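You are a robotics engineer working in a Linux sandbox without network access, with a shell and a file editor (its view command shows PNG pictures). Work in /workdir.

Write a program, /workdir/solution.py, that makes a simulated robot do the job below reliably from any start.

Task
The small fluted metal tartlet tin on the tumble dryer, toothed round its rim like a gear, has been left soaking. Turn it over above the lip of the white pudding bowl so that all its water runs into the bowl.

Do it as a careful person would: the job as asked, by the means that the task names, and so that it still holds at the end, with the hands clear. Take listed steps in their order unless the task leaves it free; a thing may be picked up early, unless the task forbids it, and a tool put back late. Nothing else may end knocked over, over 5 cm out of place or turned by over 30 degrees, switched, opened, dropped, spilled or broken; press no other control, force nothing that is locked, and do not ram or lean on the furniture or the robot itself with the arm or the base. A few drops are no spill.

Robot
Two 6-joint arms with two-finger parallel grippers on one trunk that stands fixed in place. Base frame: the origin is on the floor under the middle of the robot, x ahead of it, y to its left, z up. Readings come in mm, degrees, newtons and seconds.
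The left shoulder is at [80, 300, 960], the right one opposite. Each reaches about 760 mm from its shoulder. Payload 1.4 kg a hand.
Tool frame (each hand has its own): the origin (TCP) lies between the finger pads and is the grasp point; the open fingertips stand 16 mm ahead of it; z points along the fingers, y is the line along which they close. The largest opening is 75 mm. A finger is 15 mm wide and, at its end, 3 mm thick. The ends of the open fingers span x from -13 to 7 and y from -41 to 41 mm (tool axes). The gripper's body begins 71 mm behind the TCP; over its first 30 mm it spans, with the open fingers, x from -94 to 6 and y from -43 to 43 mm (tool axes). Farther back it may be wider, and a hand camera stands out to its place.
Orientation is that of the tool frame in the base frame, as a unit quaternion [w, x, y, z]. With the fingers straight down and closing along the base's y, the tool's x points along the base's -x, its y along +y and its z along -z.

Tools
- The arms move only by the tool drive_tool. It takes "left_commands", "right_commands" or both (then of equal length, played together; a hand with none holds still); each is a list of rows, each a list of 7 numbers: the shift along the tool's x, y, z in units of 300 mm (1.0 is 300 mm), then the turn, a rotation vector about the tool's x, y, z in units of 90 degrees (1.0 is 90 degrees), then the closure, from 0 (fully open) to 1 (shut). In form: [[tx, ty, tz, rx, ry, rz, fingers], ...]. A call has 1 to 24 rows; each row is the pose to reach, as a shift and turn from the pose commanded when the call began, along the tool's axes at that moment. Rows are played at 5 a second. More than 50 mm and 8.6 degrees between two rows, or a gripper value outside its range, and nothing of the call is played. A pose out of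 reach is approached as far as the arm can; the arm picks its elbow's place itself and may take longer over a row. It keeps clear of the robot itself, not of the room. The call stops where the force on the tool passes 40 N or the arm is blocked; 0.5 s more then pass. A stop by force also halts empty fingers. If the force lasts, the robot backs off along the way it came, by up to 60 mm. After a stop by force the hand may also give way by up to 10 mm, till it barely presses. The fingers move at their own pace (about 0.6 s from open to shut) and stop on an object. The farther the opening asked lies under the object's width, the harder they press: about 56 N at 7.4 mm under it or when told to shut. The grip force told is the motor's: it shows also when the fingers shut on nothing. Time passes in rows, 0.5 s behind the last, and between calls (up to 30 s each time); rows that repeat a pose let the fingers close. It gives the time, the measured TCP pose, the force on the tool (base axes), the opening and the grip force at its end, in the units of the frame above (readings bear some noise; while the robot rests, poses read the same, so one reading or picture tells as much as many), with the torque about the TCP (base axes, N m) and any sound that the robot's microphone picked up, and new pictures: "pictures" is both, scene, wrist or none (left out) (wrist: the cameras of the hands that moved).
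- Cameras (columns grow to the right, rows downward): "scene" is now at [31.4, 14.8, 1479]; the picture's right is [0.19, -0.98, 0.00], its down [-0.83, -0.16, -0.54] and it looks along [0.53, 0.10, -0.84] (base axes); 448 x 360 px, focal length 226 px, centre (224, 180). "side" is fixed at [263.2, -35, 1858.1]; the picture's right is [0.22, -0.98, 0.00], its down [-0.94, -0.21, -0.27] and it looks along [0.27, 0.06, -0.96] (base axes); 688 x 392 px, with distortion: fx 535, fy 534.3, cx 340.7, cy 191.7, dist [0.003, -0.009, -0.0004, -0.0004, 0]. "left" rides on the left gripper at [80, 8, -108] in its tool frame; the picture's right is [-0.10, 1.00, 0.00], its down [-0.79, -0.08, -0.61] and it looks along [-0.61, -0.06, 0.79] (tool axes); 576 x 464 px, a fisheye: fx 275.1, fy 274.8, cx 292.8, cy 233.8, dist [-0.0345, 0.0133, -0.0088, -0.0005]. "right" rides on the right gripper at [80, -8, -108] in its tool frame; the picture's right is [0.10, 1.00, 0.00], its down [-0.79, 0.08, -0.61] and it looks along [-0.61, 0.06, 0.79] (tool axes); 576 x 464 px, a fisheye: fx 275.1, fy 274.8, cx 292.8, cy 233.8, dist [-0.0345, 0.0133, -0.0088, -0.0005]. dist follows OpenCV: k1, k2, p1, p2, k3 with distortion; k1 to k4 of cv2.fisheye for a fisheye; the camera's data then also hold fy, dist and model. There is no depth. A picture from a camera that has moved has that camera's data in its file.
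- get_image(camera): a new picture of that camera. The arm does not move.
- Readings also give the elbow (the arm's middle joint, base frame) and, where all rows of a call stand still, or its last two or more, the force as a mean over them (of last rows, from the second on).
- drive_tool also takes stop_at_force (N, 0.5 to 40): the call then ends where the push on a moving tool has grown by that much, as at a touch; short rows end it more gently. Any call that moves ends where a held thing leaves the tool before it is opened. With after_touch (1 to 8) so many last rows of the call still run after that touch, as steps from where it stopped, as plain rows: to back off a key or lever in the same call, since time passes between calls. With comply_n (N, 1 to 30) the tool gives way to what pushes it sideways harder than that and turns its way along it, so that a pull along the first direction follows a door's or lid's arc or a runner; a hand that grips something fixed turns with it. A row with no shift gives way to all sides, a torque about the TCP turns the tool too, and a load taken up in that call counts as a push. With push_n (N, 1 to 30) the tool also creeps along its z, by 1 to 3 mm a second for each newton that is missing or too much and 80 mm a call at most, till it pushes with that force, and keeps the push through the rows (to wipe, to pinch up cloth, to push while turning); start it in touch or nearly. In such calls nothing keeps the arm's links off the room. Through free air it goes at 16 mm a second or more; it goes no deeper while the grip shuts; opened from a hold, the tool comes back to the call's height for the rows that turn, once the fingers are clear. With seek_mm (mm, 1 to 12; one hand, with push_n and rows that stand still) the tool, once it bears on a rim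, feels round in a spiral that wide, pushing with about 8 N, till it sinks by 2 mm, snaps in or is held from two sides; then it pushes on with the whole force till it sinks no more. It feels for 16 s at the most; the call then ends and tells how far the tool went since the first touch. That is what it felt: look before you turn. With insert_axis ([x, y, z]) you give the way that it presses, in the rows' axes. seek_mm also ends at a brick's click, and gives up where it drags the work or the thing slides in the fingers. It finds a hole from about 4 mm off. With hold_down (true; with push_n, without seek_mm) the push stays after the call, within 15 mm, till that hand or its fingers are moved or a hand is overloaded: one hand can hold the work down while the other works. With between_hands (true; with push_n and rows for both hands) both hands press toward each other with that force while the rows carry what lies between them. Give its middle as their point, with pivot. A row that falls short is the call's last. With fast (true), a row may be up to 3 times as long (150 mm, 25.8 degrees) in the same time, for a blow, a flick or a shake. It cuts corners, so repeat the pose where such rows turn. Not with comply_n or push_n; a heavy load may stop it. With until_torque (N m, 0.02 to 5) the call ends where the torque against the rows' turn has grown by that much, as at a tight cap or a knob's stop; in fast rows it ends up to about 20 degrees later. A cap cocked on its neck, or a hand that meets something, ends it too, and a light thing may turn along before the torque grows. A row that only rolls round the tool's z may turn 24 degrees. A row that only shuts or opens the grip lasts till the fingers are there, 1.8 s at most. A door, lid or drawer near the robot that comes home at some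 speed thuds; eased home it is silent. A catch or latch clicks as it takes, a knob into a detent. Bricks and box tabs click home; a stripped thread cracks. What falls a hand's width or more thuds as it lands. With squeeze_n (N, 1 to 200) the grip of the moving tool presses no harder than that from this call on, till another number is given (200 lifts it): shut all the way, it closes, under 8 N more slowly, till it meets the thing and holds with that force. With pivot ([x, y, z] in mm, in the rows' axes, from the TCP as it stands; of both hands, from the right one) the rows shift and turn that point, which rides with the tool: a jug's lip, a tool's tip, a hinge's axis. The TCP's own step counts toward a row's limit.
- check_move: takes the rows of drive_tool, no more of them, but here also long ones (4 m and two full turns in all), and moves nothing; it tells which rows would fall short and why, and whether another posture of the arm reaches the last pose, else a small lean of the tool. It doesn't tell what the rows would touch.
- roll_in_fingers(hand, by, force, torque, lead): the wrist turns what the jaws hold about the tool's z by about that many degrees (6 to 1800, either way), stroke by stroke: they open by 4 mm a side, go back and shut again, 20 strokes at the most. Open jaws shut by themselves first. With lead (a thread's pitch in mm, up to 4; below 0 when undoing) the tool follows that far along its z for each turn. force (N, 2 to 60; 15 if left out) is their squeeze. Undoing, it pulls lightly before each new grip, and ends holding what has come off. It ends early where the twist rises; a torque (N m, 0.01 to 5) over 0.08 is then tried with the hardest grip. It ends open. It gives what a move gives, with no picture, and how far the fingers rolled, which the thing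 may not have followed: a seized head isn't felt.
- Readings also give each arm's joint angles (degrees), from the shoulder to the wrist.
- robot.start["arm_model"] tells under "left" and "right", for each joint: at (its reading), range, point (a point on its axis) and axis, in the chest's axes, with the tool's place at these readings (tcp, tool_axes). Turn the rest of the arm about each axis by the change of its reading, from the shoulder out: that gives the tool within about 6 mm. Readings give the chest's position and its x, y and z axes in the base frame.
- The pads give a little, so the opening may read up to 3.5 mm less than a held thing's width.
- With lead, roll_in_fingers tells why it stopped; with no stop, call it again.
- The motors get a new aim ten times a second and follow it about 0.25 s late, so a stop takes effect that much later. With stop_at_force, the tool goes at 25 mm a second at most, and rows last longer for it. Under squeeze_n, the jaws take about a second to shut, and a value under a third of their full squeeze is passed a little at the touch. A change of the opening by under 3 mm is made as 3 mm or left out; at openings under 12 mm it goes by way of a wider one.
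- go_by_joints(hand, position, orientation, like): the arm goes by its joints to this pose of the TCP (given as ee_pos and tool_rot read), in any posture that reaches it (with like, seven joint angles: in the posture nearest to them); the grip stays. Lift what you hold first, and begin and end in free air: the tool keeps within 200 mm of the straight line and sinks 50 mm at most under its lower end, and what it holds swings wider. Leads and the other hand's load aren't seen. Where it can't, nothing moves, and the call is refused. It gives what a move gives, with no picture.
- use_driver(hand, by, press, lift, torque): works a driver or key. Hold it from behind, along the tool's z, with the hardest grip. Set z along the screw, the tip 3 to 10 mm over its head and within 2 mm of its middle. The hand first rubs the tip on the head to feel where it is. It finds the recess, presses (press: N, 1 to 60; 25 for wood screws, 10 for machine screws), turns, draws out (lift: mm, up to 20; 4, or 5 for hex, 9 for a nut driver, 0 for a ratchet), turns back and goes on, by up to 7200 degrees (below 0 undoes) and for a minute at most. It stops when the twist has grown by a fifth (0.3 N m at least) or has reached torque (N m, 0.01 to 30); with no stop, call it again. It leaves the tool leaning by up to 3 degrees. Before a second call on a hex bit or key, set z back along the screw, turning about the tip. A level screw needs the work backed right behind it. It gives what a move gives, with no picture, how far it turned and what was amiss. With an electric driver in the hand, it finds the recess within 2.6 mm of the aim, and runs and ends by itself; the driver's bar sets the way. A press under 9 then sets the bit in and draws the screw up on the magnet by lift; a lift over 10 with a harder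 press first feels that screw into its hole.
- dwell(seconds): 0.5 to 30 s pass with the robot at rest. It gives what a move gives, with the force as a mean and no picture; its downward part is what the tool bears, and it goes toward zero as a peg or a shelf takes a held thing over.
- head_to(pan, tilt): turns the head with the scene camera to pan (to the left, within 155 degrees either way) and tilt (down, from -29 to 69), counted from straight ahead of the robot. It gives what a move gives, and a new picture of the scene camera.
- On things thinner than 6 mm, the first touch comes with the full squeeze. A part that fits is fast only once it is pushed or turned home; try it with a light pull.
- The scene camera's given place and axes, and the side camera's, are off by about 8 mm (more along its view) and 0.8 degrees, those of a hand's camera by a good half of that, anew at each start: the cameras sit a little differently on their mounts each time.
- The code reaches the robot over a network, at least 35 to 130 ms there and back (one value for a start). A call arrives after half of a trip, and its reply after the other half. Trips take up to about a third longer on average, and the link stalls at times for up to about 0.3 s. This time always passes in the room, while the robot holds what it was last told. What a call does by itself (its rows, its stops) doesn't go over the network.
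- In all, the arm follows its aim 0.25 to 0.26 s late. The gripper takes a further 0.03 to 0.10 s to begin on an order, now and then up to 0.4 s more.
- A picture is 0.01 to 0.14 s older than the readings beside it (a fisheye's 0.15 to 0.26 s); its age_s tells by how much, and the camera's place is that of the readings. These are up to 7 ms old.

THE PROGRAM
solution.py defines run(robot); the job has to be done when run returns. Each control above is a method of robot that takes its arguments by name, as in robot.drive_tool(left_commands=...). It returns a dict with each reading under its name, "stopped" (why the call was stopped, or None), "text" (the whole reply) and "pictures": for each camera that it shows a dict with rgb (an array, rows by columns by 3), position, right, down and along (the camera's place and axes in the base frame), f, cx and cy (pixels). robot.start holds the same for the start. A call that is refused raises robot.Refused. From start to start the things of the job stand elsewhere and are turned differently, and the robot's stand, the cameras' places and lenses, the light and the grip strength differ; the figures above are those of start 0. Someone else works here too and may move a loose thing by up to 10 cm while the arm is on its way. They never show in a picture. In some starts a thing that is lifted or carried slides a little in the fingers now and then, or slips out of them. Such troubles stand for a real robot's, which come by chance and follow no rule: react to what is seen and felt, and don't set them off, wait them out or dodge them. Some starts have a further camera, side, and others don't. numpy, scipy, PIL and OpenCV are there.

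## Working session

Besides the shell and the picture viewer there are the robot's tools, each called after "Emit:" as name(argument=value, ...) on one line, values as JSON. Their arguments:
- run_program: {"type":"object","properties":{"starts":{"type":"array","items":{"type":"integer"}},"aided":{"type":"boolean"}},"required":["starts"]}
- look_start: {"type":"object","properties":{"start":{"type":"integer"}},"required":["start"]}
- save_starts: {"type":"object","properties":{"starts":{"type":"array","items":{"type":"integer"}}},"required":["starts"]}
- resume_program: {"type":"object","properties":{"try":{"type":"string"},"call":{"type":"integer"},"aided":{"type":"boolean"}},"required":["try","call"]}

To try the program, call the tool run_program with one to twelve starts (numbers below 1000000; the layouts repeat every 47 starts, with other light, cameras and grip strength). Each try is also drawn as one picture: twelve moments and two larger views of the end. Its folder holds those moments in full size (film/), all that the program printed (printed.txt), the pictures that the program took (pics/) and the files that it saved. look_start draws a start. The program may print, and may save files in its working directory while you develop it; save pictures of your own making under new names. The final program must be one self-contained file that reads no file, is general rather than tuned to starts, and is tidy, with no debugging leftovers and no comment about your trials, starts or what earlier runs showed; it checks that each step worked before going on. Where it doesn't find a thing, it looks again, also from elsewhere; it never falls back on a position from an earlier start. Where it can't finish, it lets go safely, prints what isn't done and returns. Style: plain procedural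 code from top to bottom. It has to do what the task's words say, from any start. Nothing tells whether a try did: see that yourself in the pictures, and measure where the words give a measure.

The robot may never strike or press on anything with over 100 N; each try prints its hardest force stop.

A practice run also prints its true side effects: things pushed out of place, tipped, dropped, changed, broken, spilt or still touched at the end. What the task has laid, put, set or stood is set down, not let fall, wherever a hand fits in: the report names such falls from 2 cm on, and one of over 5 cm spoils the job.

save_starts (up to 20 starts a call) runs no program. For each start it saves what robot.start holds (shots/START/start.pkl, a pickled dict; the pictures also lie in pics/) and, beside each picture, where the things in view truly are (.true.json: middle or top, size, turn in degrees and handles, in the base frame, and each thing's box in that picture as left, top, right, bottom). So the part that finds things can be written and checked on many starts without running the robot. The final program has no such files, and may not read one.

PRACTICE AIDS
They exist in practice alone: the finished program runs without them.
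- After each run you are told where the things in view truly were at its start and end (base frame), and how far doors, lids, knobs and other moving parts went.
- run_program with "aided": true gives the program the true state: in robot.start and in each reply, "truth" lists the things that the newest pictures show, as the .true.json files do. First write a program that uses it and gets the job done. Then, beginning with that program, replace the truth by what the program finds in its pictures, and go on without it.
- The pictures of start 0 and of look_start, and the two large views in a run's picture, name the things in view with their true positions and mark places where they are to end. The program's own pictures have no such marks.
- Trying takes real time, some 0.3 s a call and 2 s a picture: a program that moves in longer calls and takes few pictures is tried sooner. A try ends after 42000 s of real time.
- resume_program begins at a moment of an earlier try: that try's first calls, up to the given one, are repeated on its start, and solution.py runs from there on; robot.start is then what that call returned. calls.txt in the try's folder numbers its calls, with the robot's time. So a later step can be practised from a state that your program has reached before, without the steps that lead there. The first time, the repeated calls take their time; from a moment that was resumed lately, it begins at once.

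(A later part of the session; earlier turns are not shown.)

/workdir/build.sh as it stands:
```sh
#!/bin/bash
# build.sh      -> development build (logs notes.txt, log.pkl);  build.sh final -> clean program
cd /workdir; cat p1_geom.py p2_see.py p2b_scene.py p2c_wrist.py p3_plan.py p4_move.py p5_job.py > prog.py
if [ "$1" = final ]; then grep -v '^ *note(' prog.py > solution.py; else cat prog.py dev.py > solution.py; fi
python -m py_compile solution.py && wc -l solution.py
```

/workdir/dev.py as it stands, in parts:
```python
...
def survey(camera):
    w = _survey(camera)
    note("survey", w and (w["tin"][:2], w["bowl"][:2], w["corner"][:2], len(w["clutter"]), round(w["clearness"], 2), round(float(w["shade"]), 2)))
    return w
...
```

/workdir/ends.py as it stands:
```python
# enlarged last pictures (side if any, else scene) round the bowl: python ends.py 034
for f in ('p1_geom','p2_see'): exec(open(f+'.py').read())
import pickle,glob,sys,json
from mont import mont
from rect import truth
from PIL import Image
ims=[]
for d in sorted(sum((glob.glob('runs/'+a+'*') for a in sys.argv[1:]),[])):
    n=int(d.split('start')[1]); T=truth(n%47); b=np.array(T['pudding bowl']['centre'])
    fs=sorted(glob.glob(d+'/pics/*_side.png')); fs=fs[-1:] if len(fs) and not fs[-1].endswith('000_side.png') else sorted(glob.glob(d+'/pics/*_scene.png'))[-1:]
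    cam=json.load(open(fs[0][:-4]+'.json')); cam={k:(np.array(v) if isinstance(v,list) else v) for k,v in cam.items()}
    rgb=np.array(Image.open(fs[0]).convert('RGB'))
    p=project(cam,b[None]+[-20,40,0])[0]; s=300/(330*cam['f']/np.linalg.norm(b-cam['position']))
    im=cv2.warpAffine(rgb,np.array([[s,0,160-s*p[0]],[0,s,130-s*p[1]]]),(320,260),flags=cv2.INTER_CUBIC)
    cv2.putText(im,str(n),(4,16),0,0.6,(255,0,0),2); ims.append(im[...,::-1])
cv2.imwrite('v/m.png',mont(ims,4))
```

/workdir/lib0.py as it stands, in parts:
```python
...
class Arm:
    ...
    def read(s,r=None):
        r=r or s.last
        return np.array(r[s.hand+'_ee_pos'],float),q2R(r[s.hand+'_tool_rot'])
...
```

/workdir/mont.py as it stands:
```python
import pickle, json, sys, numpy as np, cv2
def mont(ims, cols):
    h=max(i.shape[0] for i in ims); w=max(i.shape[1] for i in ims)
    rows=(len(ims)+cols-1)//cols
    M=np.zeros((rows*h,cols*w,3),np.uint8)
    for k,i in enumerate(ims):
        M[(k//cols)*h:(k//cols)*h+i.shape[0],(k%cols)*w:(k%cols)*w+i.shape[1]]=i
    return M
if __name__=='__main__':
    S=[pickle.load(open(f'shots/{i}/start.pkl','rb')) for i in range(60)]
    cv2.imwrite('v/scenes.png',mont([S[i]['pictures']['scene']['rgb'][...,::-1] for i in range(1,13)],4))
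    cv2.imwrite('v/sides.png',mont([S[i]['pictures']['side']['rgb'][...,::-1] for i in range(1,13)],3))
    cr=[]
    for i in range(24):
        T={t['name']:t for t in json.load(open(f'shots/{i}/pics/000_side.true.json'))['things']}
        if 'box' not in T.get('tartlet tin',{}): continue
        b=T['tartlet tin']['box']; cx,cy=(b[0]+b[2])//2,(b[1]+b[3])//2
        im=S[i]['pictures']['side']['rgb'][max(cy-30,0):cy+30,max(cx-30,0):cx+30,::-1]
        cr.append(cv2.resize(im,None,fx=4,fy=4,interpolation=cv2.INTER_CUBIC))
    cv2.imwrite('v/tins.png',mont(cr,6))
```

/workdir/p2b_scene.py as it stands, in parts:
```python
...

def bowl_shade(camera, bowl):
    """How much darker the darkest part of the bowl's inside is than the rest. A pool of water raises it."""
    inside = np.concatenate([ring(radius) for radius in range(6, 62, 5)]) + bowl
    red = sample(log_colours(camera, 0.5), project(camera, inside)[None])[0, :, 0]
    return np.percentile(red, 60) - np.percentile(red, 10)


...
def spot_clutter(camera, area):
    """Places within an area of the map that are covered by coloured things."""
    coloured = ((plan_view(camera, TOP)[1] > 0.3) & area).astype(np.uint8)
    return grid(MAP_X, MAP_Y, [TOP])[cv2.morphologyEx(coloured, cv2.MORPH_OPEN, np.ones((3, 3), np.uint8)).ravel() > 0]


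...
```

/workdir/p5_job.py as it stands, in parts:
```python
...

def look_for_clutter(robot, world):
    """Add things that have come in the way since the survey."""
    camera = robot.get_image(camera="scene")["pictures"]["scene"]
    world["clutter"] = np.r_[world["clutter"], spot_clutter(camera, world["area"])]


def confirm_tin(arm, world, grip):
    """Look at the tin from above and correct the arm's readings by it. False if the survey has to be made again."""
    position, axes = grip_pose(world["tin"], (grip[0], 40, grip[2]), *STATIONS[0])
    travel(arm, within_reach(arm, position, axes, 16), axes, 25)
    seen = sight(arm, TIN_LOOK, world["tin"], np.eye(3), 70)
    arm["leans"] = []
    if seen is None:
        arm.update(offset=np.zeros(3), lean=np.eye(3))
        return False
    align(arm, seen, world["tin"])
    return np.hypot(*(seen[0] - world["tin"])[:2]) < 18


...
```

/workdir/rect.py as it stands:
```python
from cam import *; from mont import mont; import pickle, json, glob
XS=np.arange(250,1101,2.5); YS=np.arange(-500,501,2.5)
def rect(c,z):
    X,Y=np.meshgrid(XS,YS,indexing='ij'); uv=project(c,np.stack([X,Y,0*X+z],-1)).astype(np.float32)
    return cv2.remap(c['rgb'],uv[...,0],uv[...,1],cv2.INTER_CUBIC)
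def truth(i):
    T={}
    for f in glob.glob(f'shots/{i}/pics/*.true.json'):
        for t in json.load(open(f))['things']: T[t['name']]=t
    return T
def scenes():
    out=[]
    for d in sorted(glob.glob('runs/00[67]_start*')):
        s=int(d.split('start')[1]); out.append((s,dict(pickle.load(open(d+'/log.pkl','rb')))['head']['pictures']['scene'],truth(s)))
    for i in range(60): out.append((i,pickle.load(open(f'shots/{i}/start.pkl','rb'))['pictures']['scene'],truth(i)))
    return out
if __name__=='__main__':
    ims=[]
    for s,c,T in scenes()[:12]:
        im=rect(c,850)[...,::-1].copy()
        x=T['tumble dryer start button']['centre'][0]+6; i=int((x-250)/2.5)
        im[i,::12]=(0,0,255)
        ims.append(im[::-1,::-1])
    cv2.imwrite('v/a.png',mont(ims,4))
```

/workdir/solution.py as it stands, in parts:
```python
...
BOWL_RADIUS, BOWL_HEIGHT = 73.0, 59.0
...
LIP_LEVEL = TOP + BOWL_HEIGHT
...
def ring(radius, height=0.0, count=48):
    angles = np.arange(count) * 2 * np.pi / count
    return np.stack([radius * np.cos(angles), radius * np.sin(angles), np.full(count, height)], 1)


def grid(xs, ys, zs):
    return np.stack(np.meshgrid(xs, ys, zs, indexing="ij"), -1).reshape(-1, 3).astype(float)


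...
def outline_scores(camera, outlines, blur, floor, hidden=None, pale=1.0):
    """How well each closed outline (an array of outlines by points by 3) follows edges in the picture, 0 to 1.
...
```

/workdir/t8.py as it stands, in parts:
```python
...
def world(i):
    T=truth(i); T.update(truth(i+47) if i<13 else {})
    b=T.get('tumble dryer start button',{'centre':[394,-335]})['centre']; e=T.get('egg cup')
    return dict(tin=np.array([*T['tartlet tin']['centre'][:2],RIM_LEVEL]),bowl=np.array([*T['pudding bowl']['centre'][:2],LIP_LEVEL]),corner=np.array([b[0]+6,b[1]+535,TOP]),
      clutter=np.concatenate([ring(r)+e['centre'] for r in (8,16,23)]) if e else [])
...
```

```bash
cd /workdir && sed -n 298,620p solution.py
```

```text
    shifts = shifts[(abs(shifts[:, 2]) < 38) & (np.linalg.norm(shifts, axis=1) <= span)]
    sights = sight + shifts
    swings = np.arctan2(sights[:, 1], sights[:, 0]) - np.arctan2(sight[1], sight[0])
    turns = axes @ Rotation.from_rotvec(swings[:, None] * UP).as_matrix() @ axes.T
    silhouette = vessel_lines(camera, look, centre, axes)[0][0] - centre
    silhouette = silhouette[np.linspace(0, len(silhouette), 40, endpoint=False).astype(int)]
    scores = np.zeros(len(shifts))
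    for points, worth, weight in ((silhouette, pale, 1), (shape[:48:2] @ axes.T, 1, 0.5)):
        for part in np.array_split(np.arange(len(shifts)), len(shifts) // 8000 + 1):
            outlines = (centre + shifts[part])[:, None] + points @ turns[part].transpose(0, 2, 1)
            scores[part] += weight * outline_scores(camera, outlines, 1.8, floor / 6, hidden, worth)
    starts = [(np.zeros(3), (3, 3)), (np.zeros(3), (7, 5, 4, 3))]
    for _ in range(5):
        starts.append((shifts[scores.argmax()], (6, 5, 4, 3)))
        scores[np.linalg.norm(shifts - starts[-1][0], axis=1) < 10] = 0
    fits = [fit_outline(camera, lambda place, pose: vessel_lines(camera, look, place, pose), centre + shift, axes,
                        np.array([20, 20, 20, 5, 5, 0.05]), reaches, floor, hidden) for shift, reaches in starts]
    merits = [((2 * matches - 1).sum() - 0.8 * unrest(camera, look, place, pose, hidden), np.linalg.norm(place - centre) / span)
              for place, pose, matches in fits]
    place, pose, matches = fits[np.argmax([merit - 0.3 * abs(merit) * far for merit, far in merits])]
    return place, pose, matches.mean()


# ---------------------------------------------------------------- planning

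JOINT_LOW = np.array([-118.0, -88.0, -88.0, -88.0, -88.0, -118.0])
JOINT_HIGH = np.array([118.0, 118.0, 161.0, 88.0, 88.0, 118.0])
UPPER_ARM, FOREARM = 264.0, 252.2
WALL_SLOPE, WALL_RADIUS = np.radians(24), 29.0
PINCH_OPENING = 24.0
# A grip is (yaw, pitch, side): the fingers pinch the tin's wall, and the tin lies to their left (1) or right (-1).
# For each pitch: its cost, and how far down the wall the TCP goes. Flat pitches reach farther but need the front edge.
PINCHES = {45: (0, 3), 40: (8, 2.5), 35: (25, 2), 27: (50, 0.5), 20: (90, -1)}
SECOND_GRIP_COST = 70
# What a grip costs by the stretch that the arm has left, and by the berth that the hand gives to other things.
GRIP_REACHES = ((0, 16), (15, 10), (40, 4), (200, -5), (400, -20))
GRIP_BERTHS = ((0, 30), (15, 20), (40, 12))
# Stations on the way to a grip: how far up the wall's slope, and how far back.
STATIONS = ((115, 50), (85, 35), (55, 20), (16, 0))
# The water leaves over the rim across from the fingers and this far round towards the front, tipped by so much a row.
LIP_SLANT, TILT_STEP = 30, 4
# Ways to reach the bowl: their cost, how far short of its middle the water falls, and the stretch that is left.
POUR_REACHES = ((0, 0, 20), (6, 8, 16), (15, 14, 10), (35, 20, 5), (80, 28, 5), (150, 36, 4), (300, 44, 3), (500, 52, 2))


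def reach_left(arm, position, axes):
    """Millimetres of stretch and degrees of joint travel that the arm has to spare at a pose."""
    axes = axes @ arm["lean"].T
    wrist = position - arm["offset"] - axes @ [44.0, 0.0, 166.3] - arm["shoulder"]
    yaw = np.degrees(np.arctan2(wrist[1], wrist[0]))
    pitch, swing, roll = Rotation.from_matrix(hand_axes(yaw, 0).T @ axes).as_euler("YXZ", degrees=True)
    out = np.hypot(wrist[0], wrist[1]) - 20 - 74 * np.cos(np.radians(pitch))
    up = wrist[2] + 74 * np.sin(np.radians(pitch))
    stretch = np.hypot(out, up)
    side = np.clip(stretch, 60, UPPER_ARM + FOREARM - 0.01)
    bend = 180 - np.degrees(np.arccos((UPPER_ARM ** 2 + FOREARM ** 2 - side ** 2) / (2 * UPPER_ARM * FOREARM)))
    rise = np.degrees(np.arctan2(up, out) + np.arccos((UPPER_ARM ** 2 + side ** 2 - FOREARM ** 2) / (2 * UPPER_ARM * side)))
    joints = np.array([yaw, 90 - rise, bend, pitch + rise - bend - 13.75, swing, roll])
    return UPPER_ARM + FOREARM - stretch, np.minimum(joints - JOINT_LOW, JOINT_HIGH - joints).min()


def reachable(arm, poses, spare):
    return all(np.all(np.array(reach_left(arm, *pose)) > [spare, 3]) for pose in poses)


def bearing(arm, place):
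    """Direction from the arm's shoulder to a place."""
    way = place - arm["offset"] - arm["shoulder"]
    return np.degrees(np.arctan2(way[1], way[0]))


def within_reach(arm, position, axes, spare):
    """The position, drawn in towards the shoulder as far as it takes to leave that much stretch to spare."""
    for _ in range(3):
        position = position - max(0, spare - reach_left(arm, position, axes)[0]) * heading(bearing(arm, position))
    return position


def hand_points(gap):
    """Points over the fingers, the gripper's body, the wrist and the camera, in the tool frame."""
    inner = gap / 2
    parts = [grid([-5, 7], [inner, inner + 4], [0, 14]), grid([-26, -10, 7], [inner, inner + 9], [-14]),
             grid([-38, -15, 7], [inner, inner + 16], [-34]), grid([-62, -40, -16, 7], [0, 25, inner + 24], [-55, -72]),
             grid([-94, -70, -44, -20, 6], [0, 22, 43], [-72, -101]), grid([-80, -44, -8], [0, 36], [-130, -160, -190]),
             grid([-90, -44, 2], [0, 45], [-230, -280]), grid([30, 52, 73], [0, 20], [-116, -132]),
             grid([89], [0, 20], [-104]), grid([101], [0, 20], [-120])]
    return np.concatenate([part * [1, side, 1] for part in parts for side in (1, -1)])


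def held_points(hold):
    """Points over the shut hand and the tin in it, in the tool frame."""
    return np.r_[hand_points(2), TIN_SHAPE[::3] @ hold[1].T + hold[0]]


def headroom(world, points, pose, berth):
    """How far the points, riding with the tool, stay above the top and what stands within `berth` of them."""
    points = points @ pose[1].T + pose[0]
    levels = np.where(points[:, 0] > world["corner"][0] - berth - 15, TOP, TOP - 200)
    if len(world["clutter"]):
        levels[cKDTree(world["clutter"][:, :2]).query(points[:, :2])[0] < berth] = TOP + CLUTTER_HEIGHT
    from_bowl = np.hypot(*(points - world["bowl"]).T[:2])
    levels[from_bowl < BOWL_RADIUS + berth] = world["bowl"][2]
    levels[from_bowl < BOWL_RADIUS - berth] = world["bowl"][2] - 8
    return (points[:, 2] - levels).min()


def up_the_wall(axes):
    """The steepest way up between the fingers."""
    way = UP - axes[2, 1] * axes[:, 1]
    return way / np.linalg.norm(way)


def grip_pose(tin, grip, up=0.0, back=0.0):
    """Pose that pinches a tin with its rim's middle at `tin`, or one that stands up and back from it."""
    yaw, pitch, side = grip
    axes = hand_axes(yaw, pitch, side * np.degrees(np.arcsin(np.sin(WALL_SLOPE) / np.cos(np.radians(pitch)))))
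    outward = -side * axes[:, 1] * [1, 1, 0] / np.cos(WALL_SLOPE)
    return tin + WALL_RADIUS * outward + (up - PINCHES[pitch][1]) * up_the_wall(axes) - back * heading(yaw), axes


def best_grip(world, arm, tin, pitch, side, shun=None):
    """Cost and grip for the best way to come at a tin there. The cost is infinite if there is none.

    With `shun`, a yaw at which the fingers shut on a corner of the fluted wall, only yaws about 30 degrees off it count.
    """
    best = np.inf, (bearing(arm, tin), pitch, side)
    points = hand_points(PINCH_OPENING)
    for swing in sorted(range(-60, 61, 5), key=abs):
        cost, grip = PINCHES[pitch][0] + abs(swing) * 0.4, (bearing(arm, tin) + swing - 10 * side, pitch, side)
        if cost > best[0]:
            break
        off_flat = 0 if shun is None else abs(abs(grip[0] - shun) - 30)
        if off_flat > 11:
            continue
        cost += 4 * off_flat
        way = [grip_pose(tin, grip, *station) for station in ((0, 0), *STATIONS)]
        cost += next((extra for extra, spare in GRIP_REACHES if reachable(arm, way, spare)), np.inf)
        if cost < best[0]:
            cost += next((extra for extra, berth in GRIP_BERTHS
                          if all(headroom(world, points, pose, berth) > 0 for pose in way)), np.inf)
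        if cost < best[0]:
            best = cost, grip
    return best


def planned_hold(pitch, side):
    """Pose of the tin in the tool frame after a grip as planned."""
    position, axes = grip_pose(np.zeros(3), (0, pitch, side))
    return -axes.T @ position, axes.T


def tilt_of(hold, axes):
    return np.degrees(np.arccos(np.clip((axes @ hold[1])[2, 2], -1, 1)))


def poses_over_bowl(world, hold, lip, aim, steps):
    """Poses at these (yaw, pitch, roll, least height) with the tin's lip over `aim` and everything above the bowl."""
    points, height = held_points(hold), 0.0
    for yaw, pitch, roll, least in steps:
        axes = hand_axes(yaw, pitch, roll)
        position = aim - axes @ lip
        height = max(height, least, position[2] + 22 - headroom(world, points, (position, axes), 22))
        yield np.array([position[0], position[1], height]), axes


def plan_tipping(world, arm, hold):
    """Cost, lip, aim and steps that tip the tin away from the fingers, as near to the bowl's middle as the arm reaches."""
    centre, up = hold[0], hold[1][:, 2]
    side = np.sign(centre[1])
    away = turn(LIP_SLANT * side * up) @ (centre - (centre @ up) * up)
    away /= np.linalg.norm(away)
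    lip = centre + TIN_RADIUS * away
    tilts = np.radians(np.arange(0, 86, TILT_STEP))[:, None]
    x, y, z = (np.cos(tilts) * up - np.sin(tilts) * away).T
    yaw = bearing(arm, world["bowl"])
    steps = np.c_[np.full(len(x), yaw - 20 * side), np.degrees(np.arcsin(-z)), np.degrees(np.arctan2(y, -x)), np.zeros(len(x))]
    for cost, short, spare in POUR_REACHES:
        aim = world["bowl"] - short * heading(yaw) + (8 - short / 4) * heading(yaw + 90 * side)
        if reachable(arm, poses_over_bowl(world, hold, lip, aim, steps[::3]), spare):
            return cost, lip, aim, steps
    return np.inf, None, None, None


def plan_turning_over(world, arm, lip, aim, last):
    """Steps that go on from the last one of the tipping and turn the tin as far over as the wrist allows."""
    endings = grid(range(-60, 61, 20), range(-35, 16, 5), range(108, 165, 6)) * [1, 1, np.sign(last[2])] + [last[0], 0, 0]
    endings = [np.r_[ending, last[3] + rise] for ending in endings for rise in (0, 70, 140)]
    endings.sort(key=lambda end: abs(end[0] - last[0]) / 10 + end[3] / 20 - min(tilt_of(arm["hold"], hand_axes(*end[:3])), 135))
    for ending in endings:
        steps = last + (ending - last) * np.linspace(0, 1, 25)[1:, None] ** [1, 1, 1.5, 0.7]
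        if all(reachable(arm, poses_over_bowl(world, arm["hold"], lip, aim, part), 4) for part in (steps[-1:], steps)):
            return steps
    return np.empty((0, 4))


def plan_pour(world, arm):
    """Poses that tip the water out and then turn the tin over. None if the bowl is too far."""
    _, lip, aim, steps = plan_tipping(world, arm, arm["hold"])
    if steps is None:
        return None
    height = list(poses_over_bowl(world, arm["hold"], lip, aim, steps))[-1][0][2]
    steps = np.r_[steps, plan_turning_over(world, arm, lip, aim, np.r_[steps[-1, :3], height])]
    return list(poses_over_bowl(world, arm["hold"], lip, aim, steps))


def plan_move(world, arms):
    """The arm and grip to take the tin with, and where to stand it for a second grip (or None to pour at once).

    None if there is no way.
    """
    ways = [(arm, pitch, side) for arm in arms for pitch in PINCHES for side in (1, -1)]
    firsts = [(*best_grip(world, arm, world["tin"], pitch, side), arm) for arm, pitch, side in ways]
    pours = [plan_tipping(world, arm, planned_hold(pitch, side))[0] if pitch < arm["too_steep"] else np.inf
             for arm, pitch, side in ways]
    at_once = [(cost + pour_cost, arm, grip, None) for (cost, grip, arm), pour_cost in zip(firsts, pours)]
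    best = min(at_once, key=lambda plan: plan[0])
    cost, grip, arm = min(firsts, key=lambda first: first[0])
    for place in world["corner"] + grid([55, 110], np.arange(-460, -79, 30), [TIN_HEIGHT]):
        moving = cost + SECOND_GRIP_COST + np.linalg.norm(place - world["tin"]) / 40
        if moving < best[0] and headroom(world, TIN_SHAPE, (place, np.eye(3)), 35) > -1:
            moving += best_grip(world, arm, place, *grip[1:])[0] - PINCHES[grip[1]][0]
            for (other, pitch, side), pour_cost in zip(ways, pours):
                if moving + pour_cost + PINCHES[pitch][0] < best[0]:
                    total = moving + pour_cost + best_grip(world, other, place, pitch, side)[0]
                    best = min(best, (total, arm, grip, place), key=lambda plan: plan[0])
    return best[1:] if best[0] < np.inf else None


# ---------------------------------------------------------------- moving an arm

SQUEEZE = 56
ROW_LIMITS = (49.5, 8.5)


def read_pose(reply, hand):
    w, x, y, z = reply[hand + "_tool_rot"]
    return np.array(reply[hand + "_ee_pos"], float), Rotation.from_quat([x, y, z, w]).as_matrix()


def new_arm(robot, hand):
    """What is known of one arm."""
    position, axes = read_pose(robot.start, hand)
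    return {
        "robot": robot, "hand": hand, "shoulder": np.array([60.0, 300.0 * SIDE[hand], 960.0]),
        "reply": robot.start, "command": (position, axes), "closure": 0.0,
        "camera": moved_camera(robot.start["pictures"][hand], -axes.T @ position, axes.T),  # in the tool frame
        "offset": np.zeros(3), "lean": np.eye(3), "leans": [],  # from the readings to where the hand truly is
        "hold": None,  # pose of the held tin in the tool frame
        "least_depth": -4.5,  # how far under the rim the TCP has to stay
        "too_steep": 90,  # pitch from which on a grip doesn't reach the bowl
        "dropped": False,
    }


def measured(arm):
    position, axes = read_pose(arm["reply"], arm["hand"])
    return position + arm["offset"], axes @ arm["lean"]


def commanded(arm):
    return arm["command"][0] + arm["offset"], arm["command"][1] @ arm["lean"]


def finger_gap(arm):
    return arm["reply"][arm["hand"] + "_finger_gap"]


def gripping(arm):
    return arm["closure"] == 1 and 0.7 < finger_gap(arm) < 15


def drive(arm, poses, **options):
    """Play poses in one call, short of full stretch, where the arm sways. Raises RuntimeError on a stop or a lost tin."""
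    start, start_axes = arm["command"]
    moves = [np.zeros(6)]
    for position, axes in poses:
        command = within_reach(arm, position, axes, 2.5) - arm["offset"], axes @ arm["lean"].T
        move = np.r_[(command[0] - start) @ start_axes, turn_between(start_axes, command[1]) @ start_axes]
        parts = 1 + int(np.max(np.linalg.norm((move - moves[-1]).reshape(2, 3), axis=1) / ROW_LIMITS))
        moves.extend(np.linspace(moves[-1], move, parts + 1)[1:])
    rows = [[*(move / np.repeat([300, 90], 3)).tolist(), arm["closure"]] for move in moves[1:]]
    try:
        arm["reply"] = arm["robot"].drive_tool(**{arm["hand"] + "_commands": rows}, **options)
    except arm["robot"].Refused as refusal:
        raise RuntimeError(f"a move was refused: {refusal}")
    arm["command"] = read_pose(arm["reply"], arm["hand"]) if arm["reply"]["stopped"] else command
    if arm["hold"] is not None and not gripping(arm):
        arm.update(hold=None, dropped=True)
        raise RuntimeError("the tin slipped out of the fingers")
    if arm["reply"]["stopped"]:
        raise RuntimeError(f"a move was stopped: {arm['reply']['stopped']}")


def glide(arm, position, axes, pace):
    """Command a straight move that starts and ends softly, at a mean of `pace` mm a row."""
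    start, start_axes = commanded(arm)
    spin = turn_between(start_axes, axes)
    rows = int(max(1, np.ceil(np.linalg.norm(position - start) / pace), np.ceil(np.linalg.norm(spin) / min(5, pace / 4))))
    calls = -(-rows // 24)
    for call in range(calls):
        eased = (1 - np.cos(np.linspace(0, np.pi, -(-rows // calls) + 1)[1:])) / 2
        drive(arm, [(start + share * (position - start), turn(share * spin) @ start_axes) for share in (call + eased) / calls])


def led(arm, position, axes):
    """The command for a pose that keeps the present lead over the soft, sticking joints, within bounds."""
    (now, now_axes), (aim, aim_axes) = measured(arm), commanded(arm)
    spin = turn_between(now_axes, aim_axes)
    return position + np.clip(aim - now, -22, 22), turn(spin * min(1, 9 / (np.linalg.norm(spin) + 1e-9))) @ axes


def trim(arm, position, axes, tolerance, pace=8):
    """Bring the measured pose to a nearby pose, or as near to it as the arm reaches."""
    position = within_reach(arm, position, axes, 3)
    for _ in range(5):
        now, now_axes = measured(arm)
        if abs(position - now).max() < tolerance and np.linalg.norm(turn_between(now_axes, axes)) < tolerance * 0.7:
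            break
        glide(arm, *led(arm, position, axes), pace)


def travel(arm, position, axes, pace, tolerance=4):
    glide(arm, position, axes, pace)
```

```bash
cd /workdir && python ends.py 036
```

```text
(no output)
```

View /workdir/v/m.png

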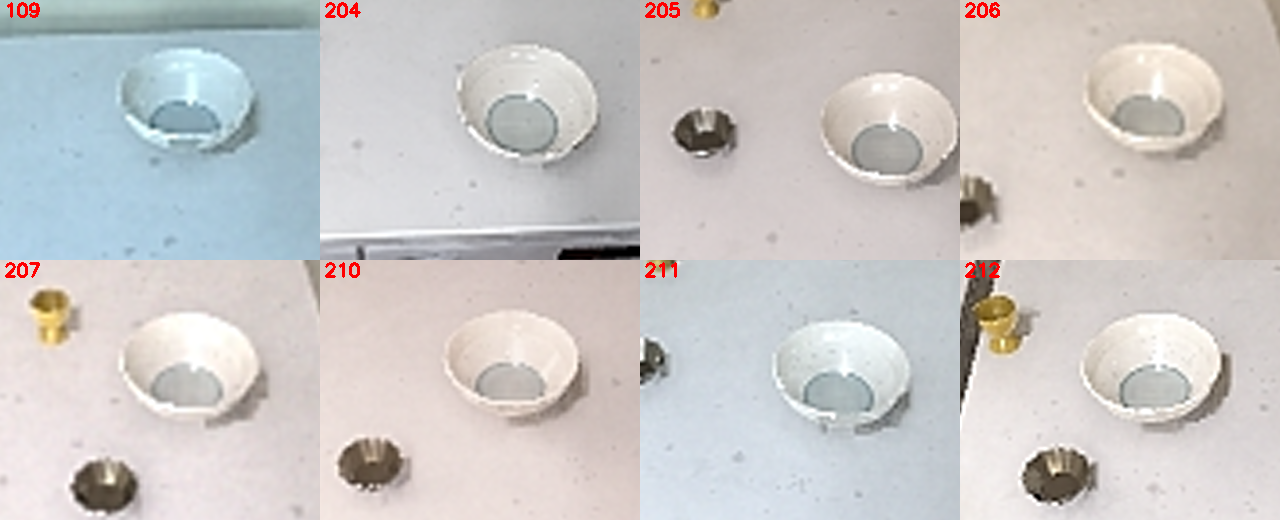

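```bash
cd /workdir && cp solution.py old3/solution_036.py && grep -n "look_for_clutter" p*.py dev.py && python - <<'E'
import re
s=open('p2b_scene.py').read()
old='''def bowl_shade(camera, bowl):'''
new='''def shifted_bowl(camera, bowl):
    """The bowl's place: a new one if its lip shows plainly there and no longer at the old one."""
    places = np.r_[bowl[:2], LIP_LEVEL] + grid(range(-120, 121, 4), range(-120, 121, 4), [0])
    scores = outline_scores(camera, places[:, None] + ring(BOWL_RADIUS), 0.6, 0.008)
    stayed = scores[np.linalg.norm((places - bowl)[:, :2], axis=1) < 22].max()
    return places[scores.argmax()] if scores.max() > max(0.8, stayed + 0.2) else bowl


def bowl_shade(camera, bowl):'''
assert s.count(old)==1
open('p2b_scene.py','w').write(s.replace(old,new))
s=open('p5_job.py').read()
old=s[s.index('def look_for_clutter'):s.index('def confirm_tin')]
print(old)
new='''def look_for_changes(robot, world):
    """Add things that have come in the way since the survey, and follow the bowl if it has been moved."""
    camera = robot.get_image(camera="scene")["pictures"]["scene"]
    world["clutter"] = np.r_[world["clutter"], spot_clutter(camera, world["area"])]
    world["bowl"] = shifted_bowl(camera, world["bowl"])


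'''
s=s.replace(old,new).replace('look_for_clutter','look_for_changes')
open('p5_job.py','w').write(s)
E
cat > t44.py <<'E'
for f in ('p1_geom','p2_see','p2b_scene'): exec(open(f+'.py').read())
import glob,json,sys,time
from PIL import Image
np.set_printoptions(precision=1,suppress=True,linewidth=200)
def load(f):
    c=json.load(open(f[:-4]+'.json')); c={k:(np.array(v) if isinstance(v,list) else v) for k,v in c.items()}; c['rgb']=np.array(Image.open(f).convert('RGB')); return c
n=0
for d in sorted(glob.glob('runs/03[4-6]*')):
    F=sorted(glob.glob(d+'/pics/*_scene.png'))[1:]; c0=load(F[0]); w=survey(c0)
    for f in F[1:]:
        c=load(f); t=time.process_time(); b=shifted_bowl(c,w['bowl']); n+=1
        if np.linalg.norm(b-w['bowl'])>1: print(d,f[-13:-10],w['bowl'],b)
print(n,time.process_time()-t)
E
python t44.py; ./build.sh final
```

```text
p5_job.py:17:def look_for_clutter(robot, world):
p5_job.py:132:    look_for_clutter(arm["robot"], world)
p5_job.py:228:    look_for_clutter(arm["robot"], world)
prog.py:689:def look_for_clutter(robot, world):
prog.py:804:    look_for_clutter(arm["robot"], world)
prog.py:900:    look_for_clutter(arm["robot"], world)
def look_for_clutter(robot, world):
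    """Add things that have come in the way since the survey."""
    camera = robot.get_image(camera="scene")["pictures"]["scene"]
    world["clutter"] = np.r_[world["clutter"], spot_clutter(camera, world["area"])]



runs/036_start205 011 [572. -16. 909.] [544. -68. 909.]
runs/036_start205 113 [572. -16. 909.] [540. -68. 909.]
110 0.02624520999999902
969 solution.py
```

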